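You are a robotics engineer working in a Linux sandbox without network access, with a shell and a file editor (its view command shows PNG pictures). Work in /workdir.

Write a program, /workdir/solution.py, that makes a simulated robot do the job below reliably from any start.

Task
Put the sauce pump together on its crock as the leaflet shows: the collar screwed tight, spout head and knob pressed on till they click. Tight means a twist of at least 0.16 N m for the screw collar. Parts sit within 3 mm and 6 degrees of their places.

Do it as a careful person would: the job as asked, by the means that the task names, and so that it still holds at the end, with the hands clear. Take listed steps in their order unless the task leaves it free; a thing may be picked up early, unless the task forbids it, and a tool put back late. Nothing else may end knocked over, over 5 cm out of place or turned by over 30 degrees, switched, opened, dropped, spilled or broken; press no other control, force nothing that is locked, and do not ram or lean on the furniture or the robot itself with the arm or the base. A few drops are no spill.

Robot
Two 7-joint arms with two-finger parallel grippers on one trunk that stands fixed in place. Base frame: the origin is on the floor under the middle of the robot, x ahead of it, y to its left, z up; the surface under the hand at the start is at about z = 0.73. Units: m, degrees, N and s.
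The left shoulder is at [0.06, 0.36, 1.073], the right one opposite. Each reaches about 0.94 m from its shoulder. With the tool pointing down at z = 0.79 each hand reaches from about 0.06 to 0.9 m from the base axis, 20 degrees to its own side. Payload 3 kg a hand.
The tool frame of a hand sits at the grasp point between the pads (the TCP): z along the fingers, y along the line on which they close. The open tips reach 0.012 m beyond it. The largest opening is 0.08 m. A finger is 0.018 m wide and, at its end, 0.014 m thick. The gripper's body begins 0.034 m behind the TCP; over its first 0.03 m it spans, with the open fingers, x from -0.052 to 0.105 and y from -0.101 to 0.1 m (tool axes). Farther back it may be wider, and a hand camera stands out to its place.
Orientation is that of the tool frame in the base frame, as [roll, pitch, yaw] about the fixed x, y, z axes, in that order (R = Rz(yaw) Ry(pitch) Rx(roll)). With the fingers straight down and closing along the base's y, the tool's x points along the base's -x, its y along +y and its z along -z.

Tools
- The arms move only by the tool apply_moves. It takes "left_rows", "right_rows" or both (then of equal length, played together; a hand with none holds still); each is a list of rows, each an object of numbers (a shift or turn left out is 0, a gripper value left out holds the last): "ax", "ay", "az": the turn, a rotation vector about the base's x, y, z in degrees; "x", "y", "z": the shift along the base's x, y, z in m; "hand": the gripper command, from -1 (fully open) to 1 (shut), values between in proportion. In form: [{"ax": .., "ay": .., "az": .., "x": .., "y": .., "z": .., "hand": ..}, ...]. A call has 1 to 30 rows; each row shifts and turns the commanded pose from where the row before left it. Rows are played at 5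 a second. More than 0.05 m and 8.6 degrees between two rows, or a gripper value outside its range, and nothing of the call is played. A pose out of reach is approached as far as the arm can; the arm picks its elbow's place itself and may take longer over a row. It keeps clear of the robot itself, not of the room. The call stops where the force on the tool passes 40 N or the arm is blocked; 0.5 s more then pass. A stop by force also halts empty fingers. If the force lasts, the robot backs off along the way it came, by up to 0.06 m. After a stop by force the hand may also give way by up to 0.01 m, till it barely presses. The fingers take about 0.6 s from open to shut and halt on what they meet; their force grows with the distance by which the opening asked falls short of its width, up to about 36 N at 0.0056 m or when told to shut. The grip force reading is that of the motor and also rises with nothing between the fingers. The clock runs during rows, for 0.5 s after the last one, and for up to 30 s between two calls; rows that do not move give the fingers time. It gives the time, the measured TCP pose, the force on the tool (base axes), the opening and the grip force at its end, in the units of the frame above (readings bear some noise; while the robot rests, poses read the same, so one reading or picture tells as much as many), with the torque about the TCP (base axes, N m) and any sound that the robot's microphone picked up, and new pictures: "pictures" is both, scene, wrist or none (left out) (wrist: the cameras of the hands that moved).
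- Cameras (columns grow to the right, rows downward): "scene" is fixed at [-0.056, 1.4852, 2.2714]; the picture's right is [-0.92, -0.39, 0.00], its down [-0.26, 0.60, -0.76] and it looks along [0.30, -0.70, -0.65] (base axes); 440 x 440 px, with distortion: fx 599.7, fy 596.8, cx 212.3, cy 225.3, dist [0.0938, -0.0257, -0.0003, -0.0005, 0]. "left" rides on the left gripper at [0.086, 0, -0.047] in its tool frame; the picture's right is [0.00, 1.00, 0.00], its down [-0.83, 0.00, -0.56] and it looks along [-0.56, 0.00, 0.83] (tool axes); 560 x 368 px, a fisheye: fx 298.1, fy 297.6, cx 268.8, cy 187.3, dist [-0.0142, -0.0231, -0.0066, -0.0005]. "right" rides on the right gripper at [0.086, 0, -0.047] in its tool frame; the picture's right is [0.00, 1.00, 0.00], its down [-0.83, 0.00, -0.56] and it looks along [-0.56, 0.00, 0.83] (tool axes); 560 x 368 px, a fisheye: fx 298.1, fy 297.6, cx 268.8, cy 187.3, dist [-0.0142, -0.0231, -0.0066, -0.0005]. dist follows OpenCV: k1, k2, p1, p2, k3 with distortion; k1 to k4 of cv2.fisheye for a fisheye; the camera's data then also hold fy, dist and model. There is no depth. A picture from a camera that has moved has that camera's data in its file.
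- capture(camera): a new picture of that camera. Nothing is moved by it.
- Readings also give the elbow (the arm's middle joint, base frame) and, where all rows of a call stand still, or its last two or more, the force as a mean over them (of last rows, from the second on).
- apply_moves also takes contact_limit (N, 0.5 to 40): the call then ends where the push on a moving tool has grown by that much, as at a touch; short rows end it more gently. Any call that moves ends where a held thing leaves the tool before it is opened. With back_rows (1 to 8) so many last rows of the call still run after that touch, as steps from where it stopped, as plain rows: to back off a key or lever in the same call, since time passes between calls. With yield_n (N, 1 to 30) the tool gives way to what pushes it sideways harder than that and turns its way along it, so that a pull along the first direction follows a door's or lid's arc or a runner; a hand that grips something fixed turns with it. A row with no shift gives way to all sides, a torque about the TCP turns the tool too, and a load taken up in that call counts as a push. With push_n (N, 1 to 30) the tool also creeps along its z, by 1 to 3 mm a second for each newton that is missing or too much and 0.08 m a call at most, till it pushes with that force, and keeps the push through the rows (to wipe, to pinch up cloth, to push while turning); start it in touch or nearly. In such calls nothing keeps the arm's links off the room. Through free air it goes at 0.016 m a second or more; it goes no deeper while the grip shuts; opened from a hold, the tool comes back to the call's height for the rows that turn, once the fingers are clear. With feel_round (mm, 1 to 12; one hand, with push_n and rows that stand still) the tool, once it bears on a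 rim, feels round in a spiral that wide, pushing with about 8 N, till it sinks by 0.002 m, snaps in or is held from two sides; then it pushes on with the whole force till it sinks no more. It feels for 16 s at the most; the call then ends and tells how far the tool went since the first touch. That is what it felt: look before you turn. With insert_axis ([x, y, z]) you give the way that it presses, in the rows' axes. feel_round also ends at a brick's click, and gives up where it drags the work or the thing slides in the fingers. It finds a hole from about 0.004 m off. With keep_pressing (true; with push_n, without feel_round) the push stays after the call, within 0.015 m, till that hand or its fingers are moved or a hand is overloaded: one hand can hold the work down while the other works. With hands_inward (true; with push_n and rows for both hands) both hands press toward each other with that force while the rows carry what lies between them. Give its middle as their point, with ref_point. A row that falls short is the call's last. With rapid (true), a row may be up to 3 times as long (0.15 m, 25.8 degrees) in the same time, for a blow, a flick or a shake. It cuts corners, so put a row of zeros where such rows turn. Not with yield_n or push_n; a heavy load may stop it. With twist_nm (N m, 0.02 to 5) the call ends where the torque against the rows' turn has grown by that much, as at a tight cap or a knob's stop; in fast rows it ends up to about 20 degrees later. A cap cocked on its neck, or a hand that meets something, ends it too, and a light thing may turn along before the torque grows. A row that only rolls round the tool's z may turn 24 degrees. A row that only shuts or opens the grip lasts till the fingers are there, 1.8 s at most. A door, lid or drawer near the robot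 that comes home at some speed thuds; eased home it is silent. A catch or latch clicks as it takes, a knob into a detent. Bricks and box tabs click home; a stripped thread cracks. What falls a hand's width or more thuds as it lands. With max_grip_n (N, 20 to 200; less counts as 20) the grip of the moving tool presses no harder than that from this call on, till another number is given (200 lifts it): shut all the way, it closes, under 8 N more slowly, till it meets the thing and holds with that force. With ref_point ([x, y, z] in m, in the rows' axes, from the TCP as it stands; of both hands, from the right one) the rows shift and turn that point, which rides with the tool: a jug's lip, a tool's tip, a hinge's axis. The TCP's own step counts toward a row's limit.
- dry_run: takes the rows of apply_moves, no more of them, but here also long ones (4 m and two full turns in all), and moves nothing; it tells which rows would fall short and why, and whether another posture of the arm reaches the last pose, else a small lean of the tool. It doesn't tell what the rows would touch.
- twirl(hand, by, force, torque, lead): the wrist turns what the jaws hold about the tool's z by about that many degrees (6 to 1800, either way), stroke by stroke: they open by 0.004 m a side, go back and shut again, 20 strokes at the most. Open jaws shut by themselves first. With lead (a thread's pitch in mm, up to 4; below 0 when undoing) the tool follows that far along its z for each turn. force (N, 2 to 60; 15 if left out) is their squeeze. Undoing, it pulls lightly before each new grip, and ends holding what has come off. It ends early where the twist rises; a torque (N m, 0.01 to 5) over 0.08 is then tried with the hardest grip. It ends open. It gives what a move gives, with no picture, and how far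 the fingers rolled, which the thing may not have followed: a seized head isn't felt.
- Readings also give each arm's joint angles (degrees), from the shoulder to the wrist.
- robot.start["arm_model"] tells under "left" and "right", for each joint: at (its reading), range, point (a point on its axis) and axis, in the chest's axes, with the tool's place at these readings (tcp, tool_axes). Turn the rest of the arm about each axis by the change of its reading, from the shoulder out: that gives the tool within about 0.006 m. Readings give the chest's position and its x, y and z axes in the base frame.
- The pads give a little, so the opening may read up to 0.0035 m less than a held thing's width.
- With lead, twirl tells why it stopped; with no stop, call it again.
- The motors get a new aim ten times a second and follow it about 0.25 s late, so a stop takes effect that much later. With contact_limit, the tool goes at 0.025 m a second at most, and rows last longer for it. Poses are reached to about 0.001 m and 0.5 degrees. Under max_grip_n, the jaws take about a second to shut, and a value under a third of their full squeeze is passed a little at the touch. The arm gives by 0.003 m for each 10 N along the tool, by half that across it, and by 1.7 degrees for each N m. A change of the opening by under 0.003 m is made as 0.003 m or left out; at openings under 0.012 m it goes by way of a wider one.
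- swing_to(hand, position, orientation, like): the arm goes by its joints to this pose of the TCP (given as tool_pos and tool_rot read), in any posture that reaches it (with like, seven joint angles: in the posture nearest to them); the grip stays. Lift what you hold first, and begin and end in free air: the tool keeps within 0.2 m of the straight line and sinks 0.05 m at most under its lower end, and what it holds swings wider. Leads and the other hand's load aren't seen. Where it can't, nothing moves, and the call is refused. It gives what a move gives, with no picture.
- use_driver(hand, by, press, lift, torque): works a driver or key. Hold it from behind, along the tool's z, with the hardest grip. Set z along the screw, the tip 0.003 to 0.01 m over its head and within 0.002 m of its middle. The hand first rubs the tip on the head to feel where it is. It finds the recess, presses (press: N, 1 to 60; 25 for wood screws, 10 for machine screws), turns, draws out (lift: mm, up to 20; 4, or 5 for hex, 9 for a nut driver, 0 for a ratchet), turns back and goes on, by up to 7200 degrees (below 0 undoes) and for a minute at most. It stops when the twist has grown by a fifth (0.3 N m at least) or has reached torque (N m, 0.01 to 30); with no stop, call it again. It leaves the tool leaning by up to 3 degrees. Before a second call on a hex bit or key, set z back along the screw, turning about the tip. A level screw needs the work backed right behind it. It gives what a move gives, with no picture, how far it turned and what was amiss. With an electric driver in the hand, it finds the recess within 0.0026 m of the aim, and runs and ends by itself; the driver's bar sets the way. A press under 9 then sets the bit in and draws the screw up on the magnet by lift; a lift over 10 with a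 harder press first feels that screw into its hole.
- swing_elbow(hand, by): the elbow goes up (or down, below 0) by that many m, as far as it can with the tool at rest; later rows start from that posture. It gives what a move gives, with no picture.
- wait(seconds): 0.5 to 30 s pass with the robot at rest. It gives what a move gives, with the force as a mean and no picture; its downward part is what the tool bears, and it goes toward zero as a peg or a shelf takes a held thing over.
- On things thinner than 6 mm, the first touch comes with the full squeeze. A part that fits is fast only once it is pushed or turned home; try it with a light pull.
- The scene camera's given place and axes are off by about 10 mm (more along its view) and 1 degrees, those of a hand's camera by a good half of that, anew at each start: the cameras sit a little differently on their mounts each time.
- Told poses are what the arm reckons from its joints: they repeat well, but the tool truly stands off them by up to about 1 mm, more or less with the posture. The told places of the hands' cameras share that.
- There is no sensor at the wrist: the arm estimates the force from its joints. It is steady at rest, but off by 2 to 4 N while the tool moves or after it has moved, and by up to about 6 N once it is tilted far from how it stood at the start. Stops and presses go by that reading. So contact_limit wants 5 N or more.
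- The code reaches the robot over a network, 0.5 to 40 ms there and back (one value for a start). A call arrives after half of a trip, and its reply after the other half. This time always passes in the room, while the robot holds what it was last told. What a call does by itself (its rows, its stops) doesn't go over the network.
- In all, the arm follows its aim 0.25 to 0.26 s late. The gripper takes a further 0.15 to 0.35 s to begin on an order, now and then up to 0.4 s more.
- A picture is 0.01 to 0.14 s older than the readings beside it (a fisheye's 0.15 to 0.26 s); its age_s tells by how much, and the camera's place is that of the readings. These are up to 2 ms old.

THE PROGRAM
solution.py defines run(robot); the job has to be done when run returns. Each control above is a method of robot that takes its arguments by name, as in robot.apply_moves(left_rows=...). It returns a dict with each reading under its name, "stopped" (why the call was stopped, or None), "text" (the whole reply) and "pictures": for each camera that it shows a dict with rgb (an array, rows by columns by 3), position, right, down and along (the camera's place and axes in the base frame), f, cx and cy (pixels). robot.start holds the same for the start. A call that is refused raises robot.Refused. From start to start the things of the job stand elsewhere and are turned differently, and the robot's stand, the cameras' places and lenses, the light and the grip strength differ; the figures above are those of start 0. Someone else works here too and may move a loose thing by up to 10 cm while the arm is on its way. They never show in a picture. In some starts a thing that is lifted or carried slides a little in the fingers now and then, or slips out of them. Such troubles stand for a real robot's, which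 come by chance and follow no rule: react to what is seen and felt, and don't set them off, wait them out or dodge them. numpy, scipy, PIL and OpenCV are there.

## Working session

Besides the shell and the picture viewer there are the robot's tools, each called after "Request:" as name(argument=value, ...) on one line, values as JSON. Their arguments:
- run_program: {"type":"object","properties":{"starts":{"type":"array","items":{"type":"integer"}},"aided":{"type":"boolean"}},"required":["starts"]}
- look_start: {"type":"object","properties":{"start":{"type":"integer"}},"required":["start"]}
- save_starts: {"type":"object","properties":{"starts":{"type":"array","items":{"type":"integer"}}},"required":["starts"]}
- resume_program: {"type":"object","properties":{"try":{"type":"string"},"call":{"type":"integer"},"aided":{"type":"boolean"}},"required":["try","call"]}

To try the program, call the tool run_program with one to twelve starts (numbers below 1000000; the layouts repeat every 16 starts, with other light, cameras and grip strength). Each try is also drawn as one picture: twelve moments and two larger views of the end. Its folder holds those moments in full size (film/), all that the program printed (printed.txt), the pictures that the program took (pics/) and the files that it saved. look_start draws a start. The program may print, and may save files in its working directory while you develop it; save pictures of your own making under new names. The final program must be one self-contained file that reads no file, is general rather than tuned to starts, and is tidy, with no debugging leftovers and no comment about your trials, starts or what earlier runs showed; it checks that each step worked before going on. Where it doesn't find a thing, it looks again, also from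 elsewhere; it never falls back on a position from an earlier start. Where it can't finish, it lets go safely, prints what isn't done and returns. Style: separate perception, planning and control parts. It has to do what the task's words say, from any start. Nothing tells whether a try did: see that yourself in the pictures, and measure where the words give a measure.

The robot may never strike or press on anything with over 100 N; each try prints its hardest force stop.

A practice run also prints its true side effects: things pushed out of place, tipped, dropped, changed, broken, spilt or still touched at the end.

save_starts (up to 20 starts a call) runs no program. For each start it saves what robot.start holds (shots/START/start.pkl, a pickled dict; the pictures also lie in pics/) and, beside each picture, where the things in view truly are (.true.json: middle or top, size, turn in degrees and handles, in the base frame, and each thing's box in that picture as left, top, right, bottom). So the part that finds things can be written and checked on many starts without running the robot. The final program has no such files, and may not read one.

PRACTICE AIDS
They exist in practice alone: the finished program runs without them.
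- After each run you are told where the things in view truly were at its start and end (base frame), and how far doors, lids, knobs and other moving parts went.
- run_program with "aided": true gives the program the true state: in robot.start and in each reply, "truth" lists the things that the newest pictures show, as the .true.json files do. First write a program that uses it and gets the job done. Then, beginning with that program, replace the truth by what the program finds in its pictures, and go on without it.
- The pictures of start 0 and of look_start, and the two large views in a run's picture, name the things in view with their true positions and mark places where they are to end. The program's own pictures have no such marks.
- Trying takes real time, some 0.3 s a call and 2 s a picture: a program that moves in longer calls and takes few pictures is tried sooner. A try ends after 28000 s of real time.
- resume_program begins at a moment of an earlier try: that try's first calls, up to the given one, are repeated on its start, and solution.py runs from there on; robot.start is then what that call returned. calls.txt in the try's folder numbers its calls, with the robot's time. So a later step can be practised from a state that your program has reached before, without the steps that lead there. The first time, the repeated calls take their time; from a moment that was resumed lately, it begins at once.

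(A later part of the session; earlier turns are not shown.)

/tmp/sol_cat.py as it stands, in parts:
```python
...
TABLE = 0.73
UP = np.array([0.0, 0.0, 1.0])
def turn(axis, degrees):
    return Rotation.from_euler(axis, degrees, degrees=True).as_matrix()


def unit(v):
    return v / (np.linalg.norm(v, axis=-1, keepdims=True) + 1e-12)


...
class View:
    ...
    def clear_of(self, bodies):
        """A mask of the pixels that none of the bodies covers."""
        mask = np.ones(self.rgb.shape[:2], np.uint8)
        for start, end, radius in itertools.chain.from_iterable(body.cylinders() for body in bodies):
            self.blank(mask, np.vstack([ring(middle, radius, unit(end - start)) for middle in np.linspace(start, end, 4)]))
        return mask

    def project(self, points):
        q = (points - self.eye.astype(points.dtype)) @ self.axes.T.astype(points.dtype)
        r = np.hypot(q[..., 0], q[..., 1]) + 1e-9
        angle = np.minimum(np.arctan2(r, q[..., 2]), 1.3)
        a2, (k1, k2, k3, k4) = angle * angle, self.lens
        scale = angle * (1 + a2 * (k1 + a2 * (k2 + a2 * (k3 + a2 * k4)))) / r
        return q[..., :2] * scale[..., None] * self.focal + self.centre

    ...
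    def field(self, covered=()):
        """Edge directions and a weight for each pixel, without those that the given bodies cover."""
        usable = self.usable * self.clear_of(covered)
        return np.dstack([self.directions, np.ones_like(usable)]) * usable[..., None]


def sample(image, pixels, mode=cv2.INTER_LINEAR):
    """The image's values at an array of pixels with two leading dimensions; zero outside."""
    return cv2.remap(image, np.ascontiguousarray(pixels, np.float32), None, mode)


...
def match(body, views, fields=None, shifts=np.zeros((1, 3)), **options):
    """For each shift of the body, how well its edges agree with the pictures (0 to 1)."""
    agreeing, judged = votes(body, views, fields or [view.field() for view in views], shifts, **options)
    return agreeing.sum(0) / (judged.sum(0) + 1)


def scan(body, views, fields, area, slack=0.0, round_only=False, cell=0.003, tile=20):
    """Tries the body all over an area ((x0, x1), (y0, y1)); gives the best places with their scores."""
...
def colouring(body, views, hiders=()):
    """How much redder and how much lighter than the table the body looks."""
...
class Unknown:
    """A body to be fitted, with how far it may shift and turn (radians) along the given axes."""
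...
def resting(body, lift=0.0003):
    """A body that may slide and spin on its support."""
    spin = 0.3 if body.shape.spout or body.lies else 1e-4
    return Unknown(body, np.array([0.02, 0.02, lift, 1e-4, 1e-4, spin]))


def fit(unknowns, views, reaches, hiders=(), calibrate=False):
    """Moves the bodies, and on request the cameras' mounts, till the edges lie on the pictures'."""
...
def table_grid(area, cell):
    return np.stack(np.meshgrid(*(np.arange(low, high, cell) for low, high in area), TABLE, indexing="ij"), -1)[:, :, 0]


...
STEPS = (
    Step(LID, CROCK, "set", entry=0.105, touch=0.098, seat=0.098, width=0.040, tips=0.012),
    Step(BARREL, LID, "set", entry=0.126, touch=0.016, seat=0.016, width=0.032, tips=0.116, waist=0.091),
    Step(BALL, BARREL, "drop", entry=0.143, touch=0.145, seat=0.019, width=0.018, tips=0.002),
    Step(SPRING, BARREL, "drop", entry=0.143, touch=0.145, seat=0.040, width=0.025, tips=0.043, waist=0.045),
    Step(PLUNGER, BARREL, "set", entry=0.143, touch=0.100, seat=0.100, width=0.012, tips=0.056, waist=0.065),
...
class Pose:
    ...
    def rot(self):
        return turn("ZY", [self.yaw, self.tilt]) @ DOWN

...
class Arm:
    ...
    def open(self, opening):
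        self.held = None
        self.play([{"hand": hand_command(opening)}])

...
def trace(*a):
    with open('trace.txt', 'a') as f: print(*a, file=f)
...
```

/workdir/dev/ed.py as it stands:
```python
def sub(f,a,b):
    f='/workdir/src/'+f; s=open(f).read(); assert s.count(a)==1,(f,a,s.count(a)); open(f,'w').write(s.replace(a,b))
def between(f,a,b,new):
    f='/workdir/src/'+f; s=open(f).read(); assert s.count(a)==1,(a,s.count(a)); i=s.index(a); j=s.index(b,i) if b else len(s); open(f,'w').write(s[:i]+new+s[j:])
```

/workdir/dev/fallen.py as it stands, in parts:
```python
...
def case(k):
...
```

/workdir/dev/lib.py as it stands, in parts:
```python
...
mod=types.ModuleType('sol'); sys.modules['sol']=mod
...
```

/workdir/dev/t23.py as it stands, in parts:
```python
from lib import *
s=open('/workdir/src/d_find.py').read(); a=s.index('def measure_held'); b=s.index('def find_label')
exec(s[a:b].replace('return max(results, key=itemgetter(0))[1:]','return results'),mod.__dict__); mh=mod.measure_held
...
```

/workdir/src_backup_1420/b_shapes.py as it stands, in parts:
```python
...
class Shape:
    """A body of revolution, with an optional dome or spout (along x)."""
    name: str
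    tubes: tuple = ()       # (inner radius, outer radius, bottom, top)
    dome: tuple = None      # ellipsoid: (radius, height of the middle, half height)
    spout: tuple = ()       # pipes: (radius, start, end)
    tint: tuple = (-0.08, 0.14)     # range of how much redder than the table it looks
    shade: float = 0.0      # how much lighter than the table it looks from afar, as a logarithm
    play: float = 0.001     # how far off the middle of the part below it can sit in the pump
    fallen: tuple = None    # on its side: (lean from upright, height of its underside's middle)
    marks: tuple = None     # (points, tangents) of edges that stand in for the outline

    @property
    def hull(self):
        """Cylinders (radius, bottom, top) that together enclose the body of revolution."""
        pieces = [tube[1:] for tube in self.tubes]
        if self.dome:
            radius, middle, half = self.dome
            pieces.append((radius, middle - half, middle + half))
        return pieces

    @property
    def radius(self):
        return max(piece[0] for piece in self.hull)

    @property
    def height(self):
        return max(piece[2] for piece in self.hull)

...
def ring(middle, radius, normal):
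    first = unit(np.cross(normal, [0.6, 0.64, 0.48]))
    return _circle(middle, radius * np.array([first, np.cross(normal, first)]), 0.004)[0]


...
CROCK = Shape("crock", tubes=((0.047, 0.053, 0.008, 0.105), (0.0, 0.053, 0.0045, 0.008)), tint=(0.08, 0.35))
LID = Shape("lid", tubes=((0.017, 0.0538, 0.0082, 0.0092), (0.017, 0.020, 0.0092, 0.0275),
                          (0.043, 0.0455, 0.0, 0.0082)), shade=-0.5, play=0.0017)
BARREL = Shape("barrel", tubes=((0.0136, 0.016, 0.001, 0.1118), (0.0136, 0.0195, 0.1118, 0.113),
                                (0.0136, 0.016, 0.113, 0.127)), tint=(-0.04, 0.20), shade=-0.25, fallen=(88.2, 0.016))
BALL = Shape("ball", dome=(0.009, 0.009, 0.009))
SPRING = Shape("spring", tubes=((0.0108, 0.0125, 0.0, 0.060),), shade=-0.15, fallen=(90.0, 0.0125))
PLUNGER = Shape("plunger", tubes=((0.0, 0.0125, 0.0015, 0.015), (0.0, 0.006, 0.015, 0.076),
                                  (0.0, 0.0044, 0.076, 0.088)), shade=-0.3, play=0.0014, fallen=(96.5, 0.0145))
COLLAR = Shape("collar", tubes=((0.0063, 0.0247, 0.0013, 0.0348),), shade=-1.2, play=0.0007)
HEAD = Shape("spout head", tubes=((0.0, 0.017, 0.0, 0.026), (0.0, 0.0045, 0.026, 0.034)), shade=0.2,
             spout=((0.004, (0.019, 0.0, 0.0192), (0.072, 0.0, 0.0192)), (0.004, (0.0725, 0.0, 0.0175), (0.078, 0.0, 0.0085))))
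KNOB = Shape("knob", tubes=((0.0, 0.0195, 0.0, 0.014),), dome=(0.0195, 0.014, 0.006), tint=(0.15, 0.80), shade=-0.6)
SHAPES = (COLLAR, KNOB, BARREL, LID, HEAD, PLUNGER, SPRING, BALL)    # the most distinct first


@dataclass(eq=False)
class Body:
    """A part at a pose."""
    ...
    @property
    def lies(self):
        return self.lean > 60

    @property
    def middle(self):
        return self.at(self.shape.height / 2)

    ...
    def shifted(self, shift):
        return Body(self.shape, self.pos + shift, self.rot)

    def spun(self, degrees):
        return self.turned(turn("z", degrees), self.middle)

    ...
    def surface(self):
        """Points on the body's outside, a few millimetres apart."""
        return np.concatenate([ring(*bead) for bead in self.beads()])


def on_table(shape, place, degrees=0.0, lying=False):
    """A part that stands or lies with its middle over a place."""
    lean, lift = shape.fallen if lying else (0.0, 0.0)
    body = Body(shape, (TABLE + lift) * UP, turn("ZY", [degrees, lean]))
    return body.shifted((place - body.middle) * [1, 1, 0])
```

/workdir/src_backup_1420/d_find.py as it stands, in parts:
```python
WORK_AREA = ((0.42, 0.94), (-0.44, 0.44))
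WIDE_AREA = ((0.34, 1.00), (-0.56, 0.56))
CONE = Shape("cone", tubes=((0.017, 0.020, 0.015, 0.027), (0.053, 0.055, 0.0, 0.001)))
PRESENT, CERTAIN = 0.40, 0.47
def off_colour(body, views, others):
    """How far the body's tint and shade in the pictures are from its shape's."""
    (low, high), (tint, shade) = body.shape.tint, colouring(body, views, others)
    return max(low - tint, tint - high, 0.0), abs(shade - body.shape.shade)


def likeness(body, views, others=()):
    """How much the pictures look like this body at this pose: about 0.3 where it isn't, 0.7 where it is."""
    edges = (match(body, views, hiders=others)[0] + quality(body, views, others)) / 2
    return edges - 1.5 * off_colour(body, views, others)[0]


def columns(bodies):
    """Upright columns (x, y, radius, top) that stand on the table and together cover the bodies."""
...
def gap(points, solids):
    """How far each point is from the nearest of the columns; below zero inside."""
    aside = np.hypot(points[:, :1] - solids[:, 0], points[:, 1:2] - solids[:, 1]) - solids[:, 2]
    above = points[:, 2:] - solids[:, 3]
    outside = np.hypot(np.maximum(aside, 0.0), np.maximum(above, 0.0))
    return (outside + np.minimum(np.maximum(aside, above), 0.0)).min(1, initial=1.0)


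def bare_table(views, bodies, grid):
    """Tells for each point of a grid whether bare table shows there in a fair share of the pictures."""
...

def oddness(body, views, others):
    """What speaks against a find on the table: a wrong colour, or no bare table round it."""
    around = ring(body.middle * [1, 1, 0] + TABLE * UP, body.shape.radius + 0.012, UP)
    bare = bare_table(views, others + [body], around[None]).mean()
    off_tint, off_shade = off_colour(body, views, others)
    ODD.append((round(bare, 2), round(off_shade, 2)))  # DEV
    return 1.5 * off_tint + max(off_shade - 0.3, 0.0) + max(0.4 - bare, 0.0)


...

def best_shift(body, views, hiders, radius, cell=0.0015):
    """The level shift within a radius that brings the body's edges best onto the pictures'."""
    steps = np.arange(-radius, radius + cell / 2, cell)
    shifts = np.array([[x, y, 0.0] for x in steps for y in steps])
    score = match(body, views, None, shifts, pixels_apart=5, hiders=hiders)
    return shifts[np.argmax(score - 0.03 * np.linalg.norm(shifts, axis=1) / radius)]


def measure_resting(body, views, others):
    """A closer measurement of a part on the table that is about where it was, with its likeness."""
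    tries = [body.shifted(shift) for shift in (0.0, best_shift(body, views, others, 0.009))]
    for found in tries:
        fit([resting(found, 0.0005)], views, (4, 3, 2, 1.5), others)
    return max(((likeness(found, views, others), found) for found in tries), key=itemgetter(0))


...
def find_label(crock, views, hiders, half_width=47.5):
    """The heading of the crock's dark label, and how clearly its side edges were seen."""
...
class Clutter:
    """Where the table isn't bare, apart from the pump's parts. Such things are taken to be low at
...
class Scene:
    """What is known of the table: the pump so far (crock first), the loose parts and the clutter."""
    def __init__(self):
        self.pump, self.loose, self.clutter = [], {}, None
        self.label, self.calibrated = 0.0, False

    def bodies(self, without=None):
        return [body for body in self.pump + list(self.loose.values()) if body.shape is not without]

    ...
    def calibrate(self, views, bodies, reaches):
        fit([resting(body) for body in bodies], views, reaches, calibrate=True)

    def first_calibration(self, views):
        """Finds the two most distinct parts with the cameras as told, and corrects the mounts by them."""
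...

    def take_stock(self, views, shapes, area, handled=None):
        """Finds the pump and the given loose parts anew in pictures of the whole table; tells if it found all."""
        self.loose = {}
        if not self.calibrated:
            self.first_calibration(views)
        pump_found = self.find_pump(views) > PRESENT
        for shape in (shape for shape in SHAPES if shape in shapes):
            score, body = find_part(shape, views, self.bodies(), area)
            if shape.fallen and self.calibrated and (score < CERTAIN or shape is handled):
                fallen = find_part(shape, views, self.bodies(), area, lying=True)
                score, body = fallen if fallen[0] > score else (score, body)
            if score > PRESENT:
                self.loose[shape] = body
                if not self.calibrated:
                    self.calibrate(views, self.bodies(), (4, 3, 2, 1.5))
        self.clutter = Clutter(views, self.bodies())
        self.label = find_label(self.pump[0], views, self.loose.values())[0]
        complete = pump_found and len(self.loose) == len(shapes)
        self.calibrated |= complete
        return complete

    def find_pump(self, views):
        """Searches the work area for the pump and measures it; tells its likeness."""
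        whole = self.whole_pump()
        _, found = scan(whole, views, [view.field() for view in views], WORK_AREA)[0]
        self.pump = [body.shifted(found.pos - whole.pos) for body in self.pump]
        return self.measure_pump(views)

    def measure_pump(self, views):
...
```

View /workdir/view/a.png

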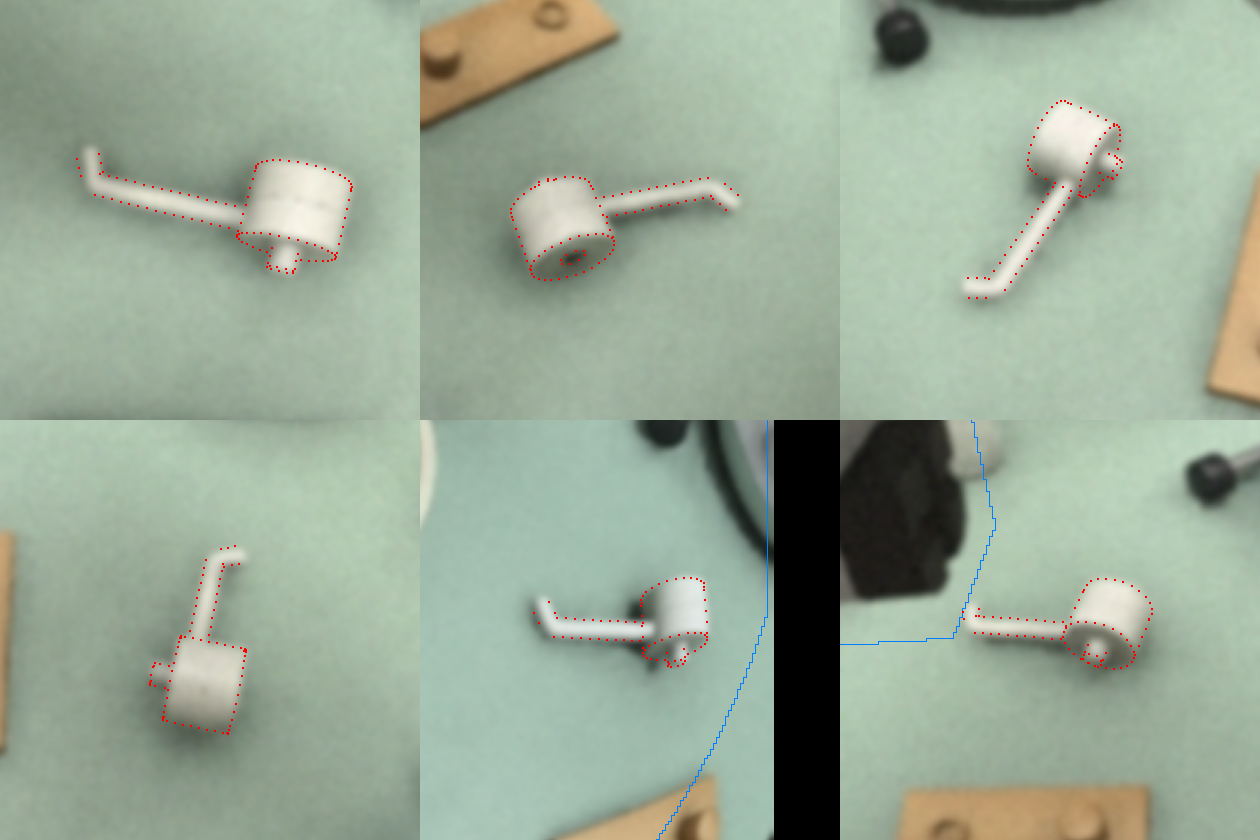

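```bash
cd /workdir/dev && python - <<'EOF'
from ed import *
# ---------------- shapes
sub('b_shapes.py',"    fallen: tuple = None    # on its side: (lean from upright, height of its underside's middle)\n",
    "    leans: tuple = ()       # leans at which it comes to rest when it has fallen over, flat or propped up\n")
between('b_shapes.py','BARREL = Shape(','SHAPES = ','''BARREL = Shape("barrel", tubes=((0.0136, 0.016, 0.001, 0.1118), (0.0136, 0.0195, 0.1118, 0.113),
                                (0.0136, 0.016, 0.113, 0.127)),
               tint=(-0.04, 0.20), shade=-0.25, leans=(68, 78, 88, 98, 108))
BALL = Shape("ball", dome=(0.009, 0.009, 0.009))
SPRING = Shape("spring", tubes=((0.0108, 0.0125, 0.0, 0.060),), shade=-0.15, leans=(70, 80, 90))
PLUNGER = Shape("plunger", tubes=((0.0, 0.0125, 0.0015, 0.015), (0.0, 0.006, 0.015, 0.076),
                                  (0.0, 0.0044, 0.076, 0.088)), shade=-0.3, play=0.0014, leans=(76, 86, 96, 106))
COLLAR = Shape("collar", tubes=((0.021, 0.0247, 0.0013, 0.033), (0.0063, 0.0247, 0.033, 0.0348)),
               shade=-1.2, play=0.0007, leans=(90, 180))
HEAD = Shape("spout head", tubes=((0.005, 0.017, 0.0, 0.010), (0.0, 0.017, 0.010, 0.026), (0.0, 0.0045, 0.026, 0.034)),
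             spout=((0.004, (0.019, 0.0, 0.0192), (0.072, 0.0, 0.0192)),
                    (0.004, (0.0725, 0.0, 0.0175), (0.078, 0.0, 0.0085))), shade=0.2, leans=(90, 147))
KNOB = Shape("knob", tubes=((0.005, 0.0195, 0.0, 0.008), (0.0, 0.0195, 0.008, 0.014)), dome=(0.0195, 0.014, 0.006),
             tint=(0.15, 0.80), shade=-0.6, leans=(90, 180))
''')
sub('b_shapes.py','''    def lies(self):
        return self.lean > 60
''','''    def fallen(self):
        return self.lean > 45

    @property
    def lies(self):
        """Whether it has fallen over, but not just upside down."""
        return self.fallen and self.lean < 170
''')
sub('b_shapes.py','''    @property
    def heading(self):
        """Where the spout points, or the top end of a part that lies."""
        return heading(self.axis if self.lies else self.rot[:, 0])
''','''    @property
    def bottom(self):
        return min(self.surface()[:, 2].min(), self.pos[2])

    @property
    def heading(self):
        """Where the spout points, or the top end of a part that lies."""
        return heading(self.axis if self.lies else self.rot[:, 0])
''')
between('b_shapes.py','def on_table(',None,'''def on_table(shape, place, degrees=0.0, lean=0.0, spin=0.0):
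    """A part that touches the table, with its middle over a place."""
    body = Body(shape, np.zeros(3), turn("ZYZ", [degrees, lean, spin]))
    return body.shifted([*(place - body.middle)[:2], TABLE - body.bottom])


def rest_poses(shape):
    """The ways in which a dropped part may stand or lie, on the table or on something flat."""
    for lean in (0, *shape.leans):
        headings = range(0, 360, 6) if shape.spout or lean % 180 else [0]
        for spin, lift in itertools.product((-78, 78) if shape.spout and lean else [0], (0.0, 0.006)):
            body = on_table(shape, UP, 0.0, lean, spin).shifted(lift * UP)
            yield from (body.spun(degrees) for degrees in headings)

''')
# ---------------- finding
between('d_find.py','def oddness(','def best_shift(','''def miscoloured(body, views, others):
    """How much its colour speaks against a find."""
    off_tint, off_shade = off_colour(body, views, others)
    return 1.5 * off_tint + max(off_shade - 0.3, 0.0)


def find_standing(shape, views, others, area):
    """The likeliest pose of a part that stands on bare table, with its likeness."""
    fields, solids, found = [view.field(others) for view in views], columns(others), [(0.0, None)]
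    for _, body in scan(on_table(shape, UP), views, fields, area, round_only=True):
        if shape.spout:
            body = max((body.spun(a) for a in range(0, 360, 5)),
                       key=lambda spun: match(spun, views, fields, pixels_apart=6)[0])
        fit([resting(body)], views, (3, 2, 1.5), others)
        score = likeness(body, views, others)
        if shape is LID and measure_resting(Body(CONE, body.pos), views, others)[0] > score:
            continue
        if gap(body.middle[None], solids)[0] > 0.005:
            bare = bare_table(views, others + [body], ring(body.pos, shape.radius + 0.012, UP)[None]).mean()
            found.append((score - miscoloured(body, views, others) - max(0.4 - bare, 0.0), body))
    trace("cands", shape.name, [round(float(s), 2) for s, _ in sorted(found, key=lambda f: -f[0])[:3]])  # DEV
    return max(found, key=itemgetter(0))


def new_things(views, earlier, bodies):
    """Places with edges that are neither the bodies' nor in earlier pictures from the same stations."""
    grid = table_grid(WIDE_AREA, 0.002) + 0.015 * UP
    gained, seen = np.zeros((2,) + grid.shape[:2])
    for view, old in itertools.product(views, earlier):
        if np.linalg.norm(view.told_eye - old.told_eye) < 0.01:
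            now, before = sample(view.field(bodies), view.project(grid)), old.field()
            before = cv2.dilate(np.linalg.norm(before[..., :2], axis=2) + 1 - before[..., 2], np.ones((5, 5)))
            gain = np.linalg.norm(now[..., :2], axis=2) - sample(before, old.project(grid)) - 0.2
            weight = unit(view.eye - grid)[..., 2] ** 2
            gained += weight * np.maximum(gain, 0.0)
            seen += weight * now[..., 2]
    news = ndimage.gaussian_filter(gained / (seen + 0.5), 7)
    peaks = (news == ndimage.maximum_filter(news, 41)) & (news > 0.01)
    trace("news", [(p[:2].round(2).tolist(), round(float(s), 3)) for s, p in sorted(zip(news[peaks], grid[peaks]), key=lambda x: -x[0])[:5]])  # DEV
    return list(grid[peaks][np.argsort(-news[peaks])[:4]])


def find_dropped(shape, views, others, places):
    """The likeliest pose of a part that has come to rest in any way near one of the places, with its likeness."""
    reach, found = 0.02 + shape.height / 3, [(0.0, None)]
    for place in places:
        near = sorted(views, key=lambda view: -unit(place - view.eye) @ (view.axes[2] - UP))[:7]
        fields, area = [view.field(others) for view in near], [(x - reach, x + reach) for x in place[:2]]
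        peaks = [scan(body, near, fields, area, tile=50)[0] for body in rest_poses(shape)]
        for _, body in sorted(peaks, key=itemgetter(0), reverse=True)[:12]:
            spread = np.array([0.02, 0.02, 0.003, 0.1, 0.1, 0.3])
            fit([Unknown(body, spread, pivot=body.middle)], views, (4, 3, 2, 1.5), others)
            aloft = min(8 * abs(body.bottom - TABLE), 0.04)
            found.append((likeness(body, views, others) - miscoloured(body, views, others) - aloft, body))
    trace("dropped", shape.name, [(round(float(s), 2), b.middle.round(3).tolist(), round(b.lean), round(b.heading)) for s, b in sorted(found[1:], key=lambda f: -f[0])[:40:4][:4]])  # DEV
    return max(found, key=itemgetter(0))


''')
sub('d_find.py','''        self.label, self.calibrated = 0.0, False
''','''        self.label = 0.0
        self.first_views = []   # the first pictures that showed all parts; the cameras are calibrated by them
''')
between('d_find.py','    def take_stock(','    def find_pump(','''    def take_stock(self, views, shapes, area, handled=None):
        """Finds the pump and the given loose parts anew in pictures of the whole table; tells if it found all."""
        self.loose, doubtful = {}, {}
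        if not self.first_views:
            self.first_calibration(views)
        pump_found = self.find_pump(views) > PRESENT
        for shape in (shape for shape in SHAPES if shape in shapes):
            score, body = find_standing(shape, views, self.bodies(), area)
            if self.first_views and (score < CERTAIN or shape is handled):
                doubtful[shape] = score, body
            elif score > PRESENT:
                self.loose[shape] = body
                if not self.first_views:
                    self.calibrate(views, self.bodies(), (4, 3, 2, 1.5))
        for shape, (score, body) in doubtful.items():
            places = new_things(views, self.first_views, self.bodies()) + ([body.middle] if score > PRESENT else [])
            dropped = find_dropped(shape, views, self.bodies(), places)
            score, body = dropped if dropped[0] > score + 0.02 else (score, body)
            if score > PRESENT:
                self.loose[shape] = body
        self.clutter = Clutter(views, self.bodies())
        self.label = find_label(self.pump[0], views, self.loose.values())[0]
        complete = pump_found and len(self.loose) == len(shapes)
        if complete and not self.first_views:
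            self.first_views = views
        return complete

''')
EOF
grep -n "calibrated\|find_part\|ODD\|\.fallen" ../src/*.py | cut -c1-140
cat > t60.py <<'EOF'
from fallen import *
mod.trace=lambda *a:print('   ',*a)
for k in sys.argv[1:]:
    old,new,T,B=case(k)
    s=Scene(); s.pump=[B[CROCK]]; s.first_views=old
    if k=='112': s.pump+=[Body(st.shape,B[CROCK].pos+st.seat*UP) for st in STEPS[:2]]
    shapes=[sh for sh in SHAPES if not (k=='112' and sh in (LID,BARREL,BALL))]
    print('==',k,{sh.name:(t['centre'],t['tilt']) for sh,t in T.items() if t['tilt']>2})
    t=time.time(); mod.trace=lambda *a:None
    # standing ones first
    s.find_pump(new); fell=[sh for sh in shapes if sh is not BALL and T[sh]['tilt']>2]
    for sh in shapes:
        if sh not in fell:
            sc,b=find_standing(sh,new,s.bodies(),WORK_AREA)
            if sc>PRESENT: s.loose[sh]=b
    mod.trace=lambda *a:print('   ',*a)
    for sh in fell:
        t=time.time(); sc,b=find_standing(sh,new,s.bodies(),WORK_AREA)
        sc,b=find_dropped(sh,new,s.bodies(),new_things(new,old,s.bodies())+([b.middle] if sc>PRESENT else []))
        print(sh.name,round(time.time()-t),'s',round(sc,2),((b.middle-T[sh]['centre'])*1000).round(1),round(b.lean),T[sh]['tilt'])
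        if sc>PRESENT: s.loose[sh]=b
    pickle.dump({b.shape.name:(b.pos,b.rot) for b in s.bodies()},open(f'/tmp/fallen_{k}.pkl','wb'))
EOF
(python t60.py 2 112 > /tmp/a.txt 2>&1 & python t60.py 7 9 > /tmp/b.txt 2>&1; wait); cut -c1-260 /tmp/a.txt /tmp/b.txt
```

```text
../src/b_shapes.py:158:        return self.fallen and self.lean < 170
../src/d_find.py:248:        self.first_views = []   # the first pictures that showed all parts; the cameras are calibrated by them
../src/e_plan.py:323:        for lying in (False, True) if held.shape.fallen else [False]:
../src/y_dev.py:57:ODD = []
== 2 {'spring': ([0.881, 0.022, 0.743], 90), 'plunger': ([0.829, -0.24, 0.74], 97), 'collar': ([0.611, 0.276, 0.747], 180), 'spout head': ([0.706, -0.138, 0.742], 90)}
    cands collar [0.62, 0.0, -0.32]
    news [([0.62, 0.26], 0.259), ([0.82, -0.22], 0.145), ([0.86, 0.03], 0.115), ([0.69, -0.15], 0.113), ([0.73, 0.22], 0.053)]
    dropped collar [(0.74, [0.611, 0.275, 0.749], 178, -180), (0.61, [0.611, 0.275, 0.748], 2, 0), (0.35, [0.607, 0.268, 0.753], 87, 60), (0.35, [0.608, 0.268, 0.752], 89, 54)]
collar 19 s 0.74 [ 0.5 -0.7  1.8] 178 180
    cands spout head [0.3, 0.12, 0.0]
    news [([0.61, 0.24], 0.148), ([0.82, -0.22], 0.145), ([0.86, 0.03], 0.115), ([0.69, -0.15], 0.113), ([0.73, 0.22], 0.053)]
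    dropped spout head [(0.57, [0.699, -0.169, 0.747], 90, 165), (0.5, [0.699, -0.169, 0.747], 92, 164), (0.38, [0.697, -0.168, 0.751], 155, -173), (0.3, [0.885, 0.032, 0.747], 92, -26)]
spout head 46 s 0.57 [ -6.8 -30.5   5.3] 90 90
    cands plunger [0.25, 0.23, 0.15]
    news [([0.61, 0.24], 0.148), ([0.82, -0.22], 0.145), ([0.86, 0.03], 0.115), ([0.68, -0.15], 0.079), ([0.73, 0.22], 0.053)]
    dropped plunger [(0.51, [0.828, -0.24, 0.74], 97, -50), (0.42, [0.83, -0.239, 0.744], 91, -48), (0.39, [0.832, -0.237, 0.743], 93, -43), (0.3, [0.823, -0.244, 0.741], 94, -61)]
plunger 50 s 0.51 [-0.6  0.4  0.4] 97 97
    cands spring [0.19, 0.1, 0.0]
    news [([0.61, 0.24], 0.148), ([0.86, 0.03], 0.115), ([0.68, -0.15], 0.079), ([0.82, -0.21], 0.06), ([0.73, 0.22], 0.053)]
    dropped spring [(0.51, [0.881, 0.022, 0.742], 89, 120), (0.51, [0.88, 0.023, 0.743], 89, 119), (0.38, [0.82, -0.231, 0.745], 90, 129), (0.36, [0.82, -0.231, 0.745], 89, -51)]
spring 28 s 0.51 [-0.2 -0.  -1.5] 89 90
== 112 {'spring': ([0.563, -0.146, 0.748], 80), 'ball': ([0.658, -0.033, 0.758], 4)}
    cands spring [0.22, 0.19, 0.13]
    news [([0.6, 0.01], 0.128), ([0.7, 0.04], 0.059), ([0.56, -0.15], 0.044), ([0.72, -0.06], 0.031), ([0.65, -0.09], 0.016)]
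    dropped spring [(0.46, [0.637, -0.025, 0.743], 94, 163), (0.45, [0.564, -0.146, 0.747], 80, -30), (0.39, [0.679, 0.01, 0.745], 79, 3), (0.37, [0.563, -0.146, 0.743], 88, -31)]
spring 27 s 0.46 [ 73.7 120.8  -5.3] 94 80
== 7 {'barrel': ([0.825, 0.224, 0.748], 88), 'ball': ([0.754, -0.147, 0.739], 123), 'spring': ([0.474, -0.143, 0.743], 90), 'plunger': ([0.604, 0.128, 0.781], 38), 'collar': ([0.547, 0.156, 0.747], 180), 'spout head': ([0.725, -0.053, 0.741], 146), 'knob': ([0
    cands collar [0.62, 0.0, -0.19]
    news [([0.86, 0.25], 0.361), ([0.58, 0.24], 0.347), ([0.69, -0.06], 0.26), ([0.53, 0.14], 0.201), ([0.47, -0.16], 0.122)]
    dropped collar [(0.76, [0.547, 0.156, 0.748], 179, -180), (0.62, [0.547, 0.156, 0.747], 1, 0), (0.36, [0.543, 0.153, 0.752], 90, 41), (0.33, [0.542, 0.153, 0.752], 89, 41)]
collar 18 s 0.76 [0.1 0.  1.3] 179 180
    cands knob [0.4, 0.31, 0.29]
    news [([0.86, 0.25], 0.361), ([0.58, 0.24], 0.347), ([0.69, -0.06], 0.26), ([0.47, -0.16], 0.122), ([0.53, 0.12], 0.122)]
    dropped knob [(0.61, [0.582, 0.243, 0.74], 180, -180), (0.34, [0.579, 0.24, 0.745], 84, -146), (0.33, [0.579, 0.24, 0.745], 86, -141), (0.16, [0.46, -0.177, 0.757], 89, 0)]
knob 12 s 0.61 [ 0.3 -0.2  0.2] 180 180
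    cands barrel [0.15, 0.05, 0.0]
    news [([0.86, 0.25], 0.361), ([0.69, -0.06], 0.26), ([0.57, 0.21], 0.138), ([0.47, -0.16], 0.122), ([0.53, 0.12], 0.122)]
    dropped barrel [(0.41, [0.824, 0.223, 0.748], 88, 22), (0.31, [0.824, 0.222, 0.748], 88, 26), (0.21, [0.825, 0.224, 0.754], 81, 22), (0.17, [0.466, -0.203, 0.775], 68, -90)]
barrel 134 s 0.41 [-0.9 -1.1  0.5] 88 88
    cands spout head [0.39, 0.17, 0.12]
    news [([0.69, -0.06], 0.26), ([0.85, 0.26], 0.178), ([0.81, 0.18], 0.149), ([0.57, 0.21], 0.138), ([0.47, -0.16], 0.122)]
    dropped spout head [(0.74, [0.695, -0.043, 0.748], 147, -122), (0.67, [0.695, -0.043, 0.748], 147, -121), (0.64, [0.695, -0.043, 0.747], 146, -126), (0.38, [0.583, 0.241, 0.745], 4, -26)]
spout head 47 s 0.74 [-30.    9.6   6.5] 147 146
    cands plunger [0.25, 0.14, 0.0]
    news [([0.85, 0.26], 0.178), ([0.74, -0.07], 0.158), ([0.81, 0.18], 0.149), ([0.57, 0.21], 0.138), ([0.47, -0.16], 0.122)]
    dropped plunger [(0.56, [0.836, 0.238, 0.746], 86, -160), (0.35, [0.841, 0.24, 0.744], 96, -162), (0.31, [0.604, 0.164, 0.774], 4, 0), (0.27, [0.605, 0.165, 0.778], 2, 0)]
plunger 50 s 0.56 [232.  110.3 -34.7] 86 38
    cands spring [0.18, 0.09, 0.0]
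    news [([0.85, 0.26], 0.166), ([0.74, -0.07], 0.158), ([0.81, 0.18], 0.149), ([0.57, 0.21], 0.138), ([0.47, -0.16], 0.122)]
    dropped spring [(0.66, [0.843, 0.235, 0.749], 90, -158), (0.59, [0.811, 0.214, 0.747], 88, 22), (0.52, [0.835, 0.234, 0.74], 88, -153), (0.36, [0.799, 0.209, 0.747], 92, -159)]
spring 26 s 0.66 [369.3 377.6   6. ] 90 90
== 9 {'barrel': ([0.672, -0.301, 0.768], 68), 'ball': ([0.544, -0.295, 0.739], 134), 'spring': ([0.638, -0.168, 0.743], 90), 'plunger': ([0.824, -0.254, 0.74], 97), 'collar': ([0.742, 0.007, 0.756], 90)}
    cands collar [0.37, 0.0, -0.22]
    news [([0.63, -0.16], 0.255), ([0.76, 0.03], 0.235), ([0.83, -0.27], 0.215), ([0.58, 0.07], 0.118), ([0.54, -0.28], 0.072)]
    dropped collar [(0.72, [0.741, 0.007, 0.755], 89, 11), (0.72, [0.741, 0.007, 0.755], 89, 11), (0.64, [0.743, 0.007, 0.755], 91, -169), (-0.46, [0.627, -0.161, 0.756], 89, -111)]
collar 16 s 0.72 [-0.9 -0.3 -0.9] 89 90
    cands barrel [0.16, 0.12, 0.08]
    news [([0.63, -0.16], 0.255), ([0.83, -0.27], 0.215), ([0.77, 0.03], 0.198), ([0.58, 0.07], 0.118), ([0.54, -0.28], 0.072)]
    dropped barrel [(0.28, [0.845, -0.26, 0.75], 85, -37), (0.24, [0.84, -0.266, 0.747], 89, -44), (0.19, [0.713, 0.001, 0.756], 87, 15), (0.15, [0.711, 0.003, 0.771], 110, 1)]
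barrel 143 s 0.28 [172.9  41.4 -18.4] 85 68
    cands plunger [0.24, 0.24, 0.22]
    news [([0.63, -0.16], 0.255), ([0.83, -0.27], 0.215), ([0.77, 0.03], 0.198), ([0.58, 0.07], 0.118), ([0.54, -0.28], 0.072)]
    dropped plunger [(0.6, [0.824, -0.255, 0.74], 97, -44), (0.6, [0.824, -0.255, 0.74], 97, -45), (0.4, [0.821, -0.259, 0.744], 89, -53), (0.26, [0.626, -0.163, 0.754], 73, 156)]
plunger 52 s 0.6 [-0.1 -1.2 -0.4] 97 97
    cands spring [0.15, 0.15, 0.15]
    news [([0.63, -0.16], 0.255), ([0.77, 0.03], 0.198), ([0.84, -0.27], 0.118), ([0.58, 0.07], 0.118), ([0.54, -0.28], 0.072)]
    dropped spring [(0.56, [0.638, -0.168, 0.743], 90, 155), (0.56, [0.638, -0.168, 0.743], 90, -25), (0.56, [0.638, -0.168, 0.743], 90, -25), (0.42, [0.815, -0.246, 0.744], 89, 136)]
spring 26 s 0.56 [-0.3 -0.  -0.5] 90 90
```

```bash
cd /workdir/dev && python - <<'EOF'
from ed import *
sub('d_find.py','''            now, before = sample(view.field(bodies), view.project(grid)), old.field()
''','''            now = view.field() * cv2.erode(view.clear_of(bodies), np.ones((13, 13)))[..., None]
            now, before = sample(now, view.project(grid)), old.field()
''')
sub('d_find.py','''    reach, found = 0.02 + shape.height / 3, [(0.0, None)]
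''','''    reach, solids, found = 0.02 + shape.height / 3, columns(others), [(0.0, None)]
''')
sub('d_find.py','''        for _, body in sorted(peaks, key=itemgetter(0), reverse=True)[:12]:
''','''        peaks = [(score, body) for score, body in peaks if gap(body.middle[None], solids)[0] > 0.005]
        for _, body in sorted(peaks, key=itemgetter(0), reverse=True)[:12]:
''')
sub('t60.py'.join(['../dev/','']),"fell=[sh for sh in shapes if sh is not BALL and T[sh]['tilt']>2]","fell=sorted([sh for sh in shapes if sh is not BALL and T[sh]['tilt']>45],key=lambda sh:sh is BARREL and k=='9')")
sub('../dev/t60.py',"round(b.lean),T[sh]['tilt'])","round(b.lean),T[sh]['tilt'],'raw',round(likeness(b,new,s.bodies()),2),colouring(b,new,s.bodies()).round(2))")
EOF
(python t60.py 2 112 > /tmp/a.txt 2>&1 & python t60.py 7 9 > /tmp/b.txt 2>&1; wait); cat /tmp/a.txt /tmp/b.txt | grep -v cands | cut -c1-200
```

```text
== 2 {'spring': ([0.881, 0.022, 0.743], 90), 'plunger': ([0.829, -0.24, 0.74], 97), 'collar': ([0.611, 0.276, 0.747], 180), 'spout head': ([0.706, -0.138, 0.742], 90)}
    news [([0.62, 0.26], 0.258), ([0.82, -0.22], 0.149), ([0.86, 0.04], 0.123), ([0.69, -0.15], 0.113)]
    dropped collar [(0.74, [0.611, 0.275, 0.749], 178, -180), (0.61, [0.611, 0.275, 0.748], 2, 0), (0.35, [0.607, 0.268, 0.753], 87, 60), (0.35, [0.608, 0.268, 0.752], 89, 54)]
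collar 17 s 0.74 [ 0.5 -0.7  1.8] 178 180 raw 0.74 [-0.01 -1.4 ]
    news [([0.82, -0.22], 0.149), ([0.86, 0.04], 0.123), ([0.69, -0.15], 0.113), ([0.62, 0.23], 0.048)]
    dropped spout head [(0.57, [0.699, -0.169, 0.747], 90, 165), (0.5, [0.699, -0.169, 0.747], 92, 164), (0.38, [0.697, -0.168, 0.751], 155, -173), (0.29, [0.886, 0.034, 0.749], 90, -22)]
spout head 43 s 0.57 [ -6.8 -30.5   5.3] 90 90 raw 0.57 [0.07 0.21]
    news [([0.82, -0.22], 0.149), ([0.86, 0.04], 0.123), ([0.62, 0.23], 0.048), ([0.68, -0.15], 0.012)]
    dropped plunger [(0.51, [0.828, -0.24, 0.74], 97, -50), (0.42, [0.83, -0.239, 0.744], 91, -48), (0.39, [0.832, -0.237, 0.743], 93, -43), (0.3, [0.823, -0.244, 0.741], 94, -61)]
plunger 51 s 0.51 [-0.6  0.4  0.4] 97 97 raw 0.52 [ 0.03 -0.34]
    news [([0.86, 0.04], 0.123), ([0.62, 0.23], 0.048), ([0.68, -0.15], 0.012)]
    dropped spring [(0.51, [0.88, 0.022, 0.742], 91, -61), (0.5, [0.881, 0.022, 0.742], 89, 119), (0.31, [0.876, 0.022, 0.747], 81, -71), (0.25, [0.712, -0.124, 0.75], 78, 91)]
spring 20 s 0.51 [-0.5  0.3 -1.1] 91 90 raw 0.52 [ 0.03 -0.24]
== 112 {'spring': ([0.563, -0.146, 0.748], 80), 'ball': ([0.658, -0.033, 0.758], 4)}
    news [([0.6, 0.01], 0.073), ([0.56, -0.15], 0.045), ([0.7, 0.04], 0.044), ([0.37, -0.0], 0.015)]
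    dropped spring [(0.46, [0.564, -0.146, 0.747], 100, 151), (0.37, [0.565, -0.146, 0.744], 93, -26), (0.3, [0.599, -0.034, 0.744], 75, 44), (0.23, [0.601, -0.033, 0.741], 89, 40)]
spring 27 s 0.46 [ 0.6 -0.  -0.7] 100 80 raw 0.46 [ 0.02 -0.29]
== 7 {'barrel': ([0.825, 0.224, 0.748], 88), 'ball': ([0.754, -0.147, 0.739], 123), 'spring': ([0.474, -0.143, 0.743], 90), 'plunger': ([0.604, 0.128, 0.781], 38), 'collar': ([0.547, 0.156, 0.747], 18
    news [([0.58, 0.24], 0.35), ([0.86, 0.25], 0.342), ([0.69, -0.06], 0.26), ([0.53, 0.14], 0.205), ([0.47, -0.16], 0.122)]
    dropped collar [(0.76, [0.547, 0.156, 0.748], 179, -180), (0.62, [0.547, 0.156, 0.747], 1, 0), (0.36, [0.543, 0.153, 0.752], 91, 41), (0.33, [0.542, 0.153, 0.752], 89, 41)]
collar 18 s 0.76 [0.1 0.  1.3] 179 180 raw 0.76 [ 0.01 -1.36]
    news [([0.58, 0.24], 0.348), ([0.86, 0.25], 0.342), ([0.69, -0.06], 0.26), ([0.47, -0.16], 0.122), ([0.77, 0.35], 0.065)]
    dropped knob [(0.6, [0.582, 0.243, 0.74], 180, -180), (0.35, [0.579, 0.24, 0.745], 84, -148), (0.3, [0.579, 0.24, 0.745], 87, -141), (0.16, [0.46, -0.177, 0.757], 89, 0)]
knob 10 s 0.6 [ 0.3 -0.2  0.3] 180 180 raw 0.81 [ 0.67 -1.1 ]
    news [([0.86, 0.25], 0.342), ([0.69, -0.06], 0.26), ([0.47, -0.16], 0.122), ([0.77, 0.35], 0.065), ([0.56, 0.2], 0.064)]
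    dropped barrel [(0.41, [0.824, 0.223, 0.748], 88, 22), (0.28, [0.823, 0.223, 0.748], 89, 26), (0.2, [0.782, 0.29, 0.76], 78, -77), (0.17, [0.466, -0.203, 0.775], 68, -90)]
barrel 127 s 0.41 [-0.9 -1.1  0.4] 88 88 raw 0.59 [0.06 0.23]
    news [([0.69, -0.06], 0.26), ([0.47, -0.16], 0.122), ([0.86, 0.27], 0.065), ([0.77, 0.35], 0.065), ([0.81, 0.18], 0.064)]
    dropped spout head [(0.74, [0.695, -0.043, 0.748], 147, -122), (0.67, [0.695, -0.043, 0.748], 147, -121), (0.64, [0.695, -0.043, 0.747], 146, -126), (0.22, [0.85, 0.298, 0.75], 149, 39)]
spout head 47 s 0.74 [-30.    9.6   6.5] 147 146 raw 0.75 [0.06 0.25]
    news [([0.47, -0.16], 0.122), ([0.86, 0.27], 0.065), ([0.77, 0.35], 0.065), ([0.81, 0.18], 0.064), ([0.56, 0.2], 0.064)]
    dropped spring [(0.55, [0.474, -0.143, 0.743], 89, -108), (0.55, [0.474, -0.143, 0.743], 91, 72), (0.55, [0.474, -0.143, 0.743], 89, -108), (0.23, [0.849, 0.289, 0.744], 80, 101)]
spring 26 s 0.55 [ 0.  -0.1 -0.2] 89 90 raw 0.56 [ 0.01 -0.31]
== 9 {'barrel': ([0.672, -0.301, 0.768], 68), 'ball': ([0.544, -0.295, 0.739], 134), 'spring': ([0.638, -0.168, 0.743], 90), 'plunger': ([0.824, -0.254, 0.74], 97), 'collar': ([0.742, 0.007, 0.756], 9
    news [([0.63, -0.16], 0.257), ([0.76, 0.03], 0.235), ([0.83, -0.27], 0.215), ([0.69, -0.29], 0.065), ([0.7, -0.35], 0.052)]
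    dropped collar [(0.72, [0.741, 0.007, 0.755], 89, 11), (0.72, [0.741, 0.007, 0.755], 89, 11), (0.64, [0.743, 0.007, 0.755], 91, -169), (-0.46, [0.625, -0.161, 0.755], 90, -113)]
collar 16 s 0.72 [-0.9 -0.3 -0.9] 89 90 raw 0.72 [ 0.03 -1.13]
    news [([0.63, -0.16], 0.257), ([0.83, -0.27], 0.215), ([0.76, 0.04], 0.096), ([0.69, -0.29], 0.065), ([0.7, -0.35], 0.052)]
    dropped plunger [(0.6, [0.824, -0.255, 0.74], 97, -44), (0.6, [0.824, -0.255, 0.74], 97, -45), (0.4, [0.821, -0.259, 0.744], 89, -53), (0.26, [0.625, -0.169, 0.74], 93, 164)]
plunger 50 s 0.6 [-0.1 -1.2 -0.4] 97 97 raw 0.61 [ 0.03 -0.4 ]
    news [([0.63, -0.16], 0.257), ([0.76, 0.04], 0.096), ([0.69, -0.29], 0.065), ([0.7, -0.35], 0.052), ([0.76, -0.05], 0.051)]
    dropped spring [(0.56, [0.638, -0.168, 0.743], 90, -25), (0.56, [0.638, -0.168, 0.743], 90, 155), (0.55, [0.638, -0.168, 0.743], 90, -25), (0.3, [0.662, -0.268, 0.743], 96, -82)]
spring 27 s 0.56 [-0.3 -0.  -0.3] 90 90 raw 0.56 [ 0.01 -0.19]
    news [([0.76, 0.04], 0.096), ([0.69, -0.29], 0.065), ([0.7, -0.35], 0.052), ([0.76, -0.05], 0.051), ([0.57, 0.07], 0.034)]
    dropped barrel [(0.3, [0.672, -0.302, 0.766], 70, -77), (0.28, [0.672, -0.302, 0.768], 68, -78), (0.28, [0.672, -0.302, 0.768], 67, -78), (0.28, [0.672, -0.302, 0.768], 67, -78)]
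barrel 133 s 0.3 [-0.2 -0.6 -1.6] 70 68 raw 0.56 [-0.05  0.3 ]
```

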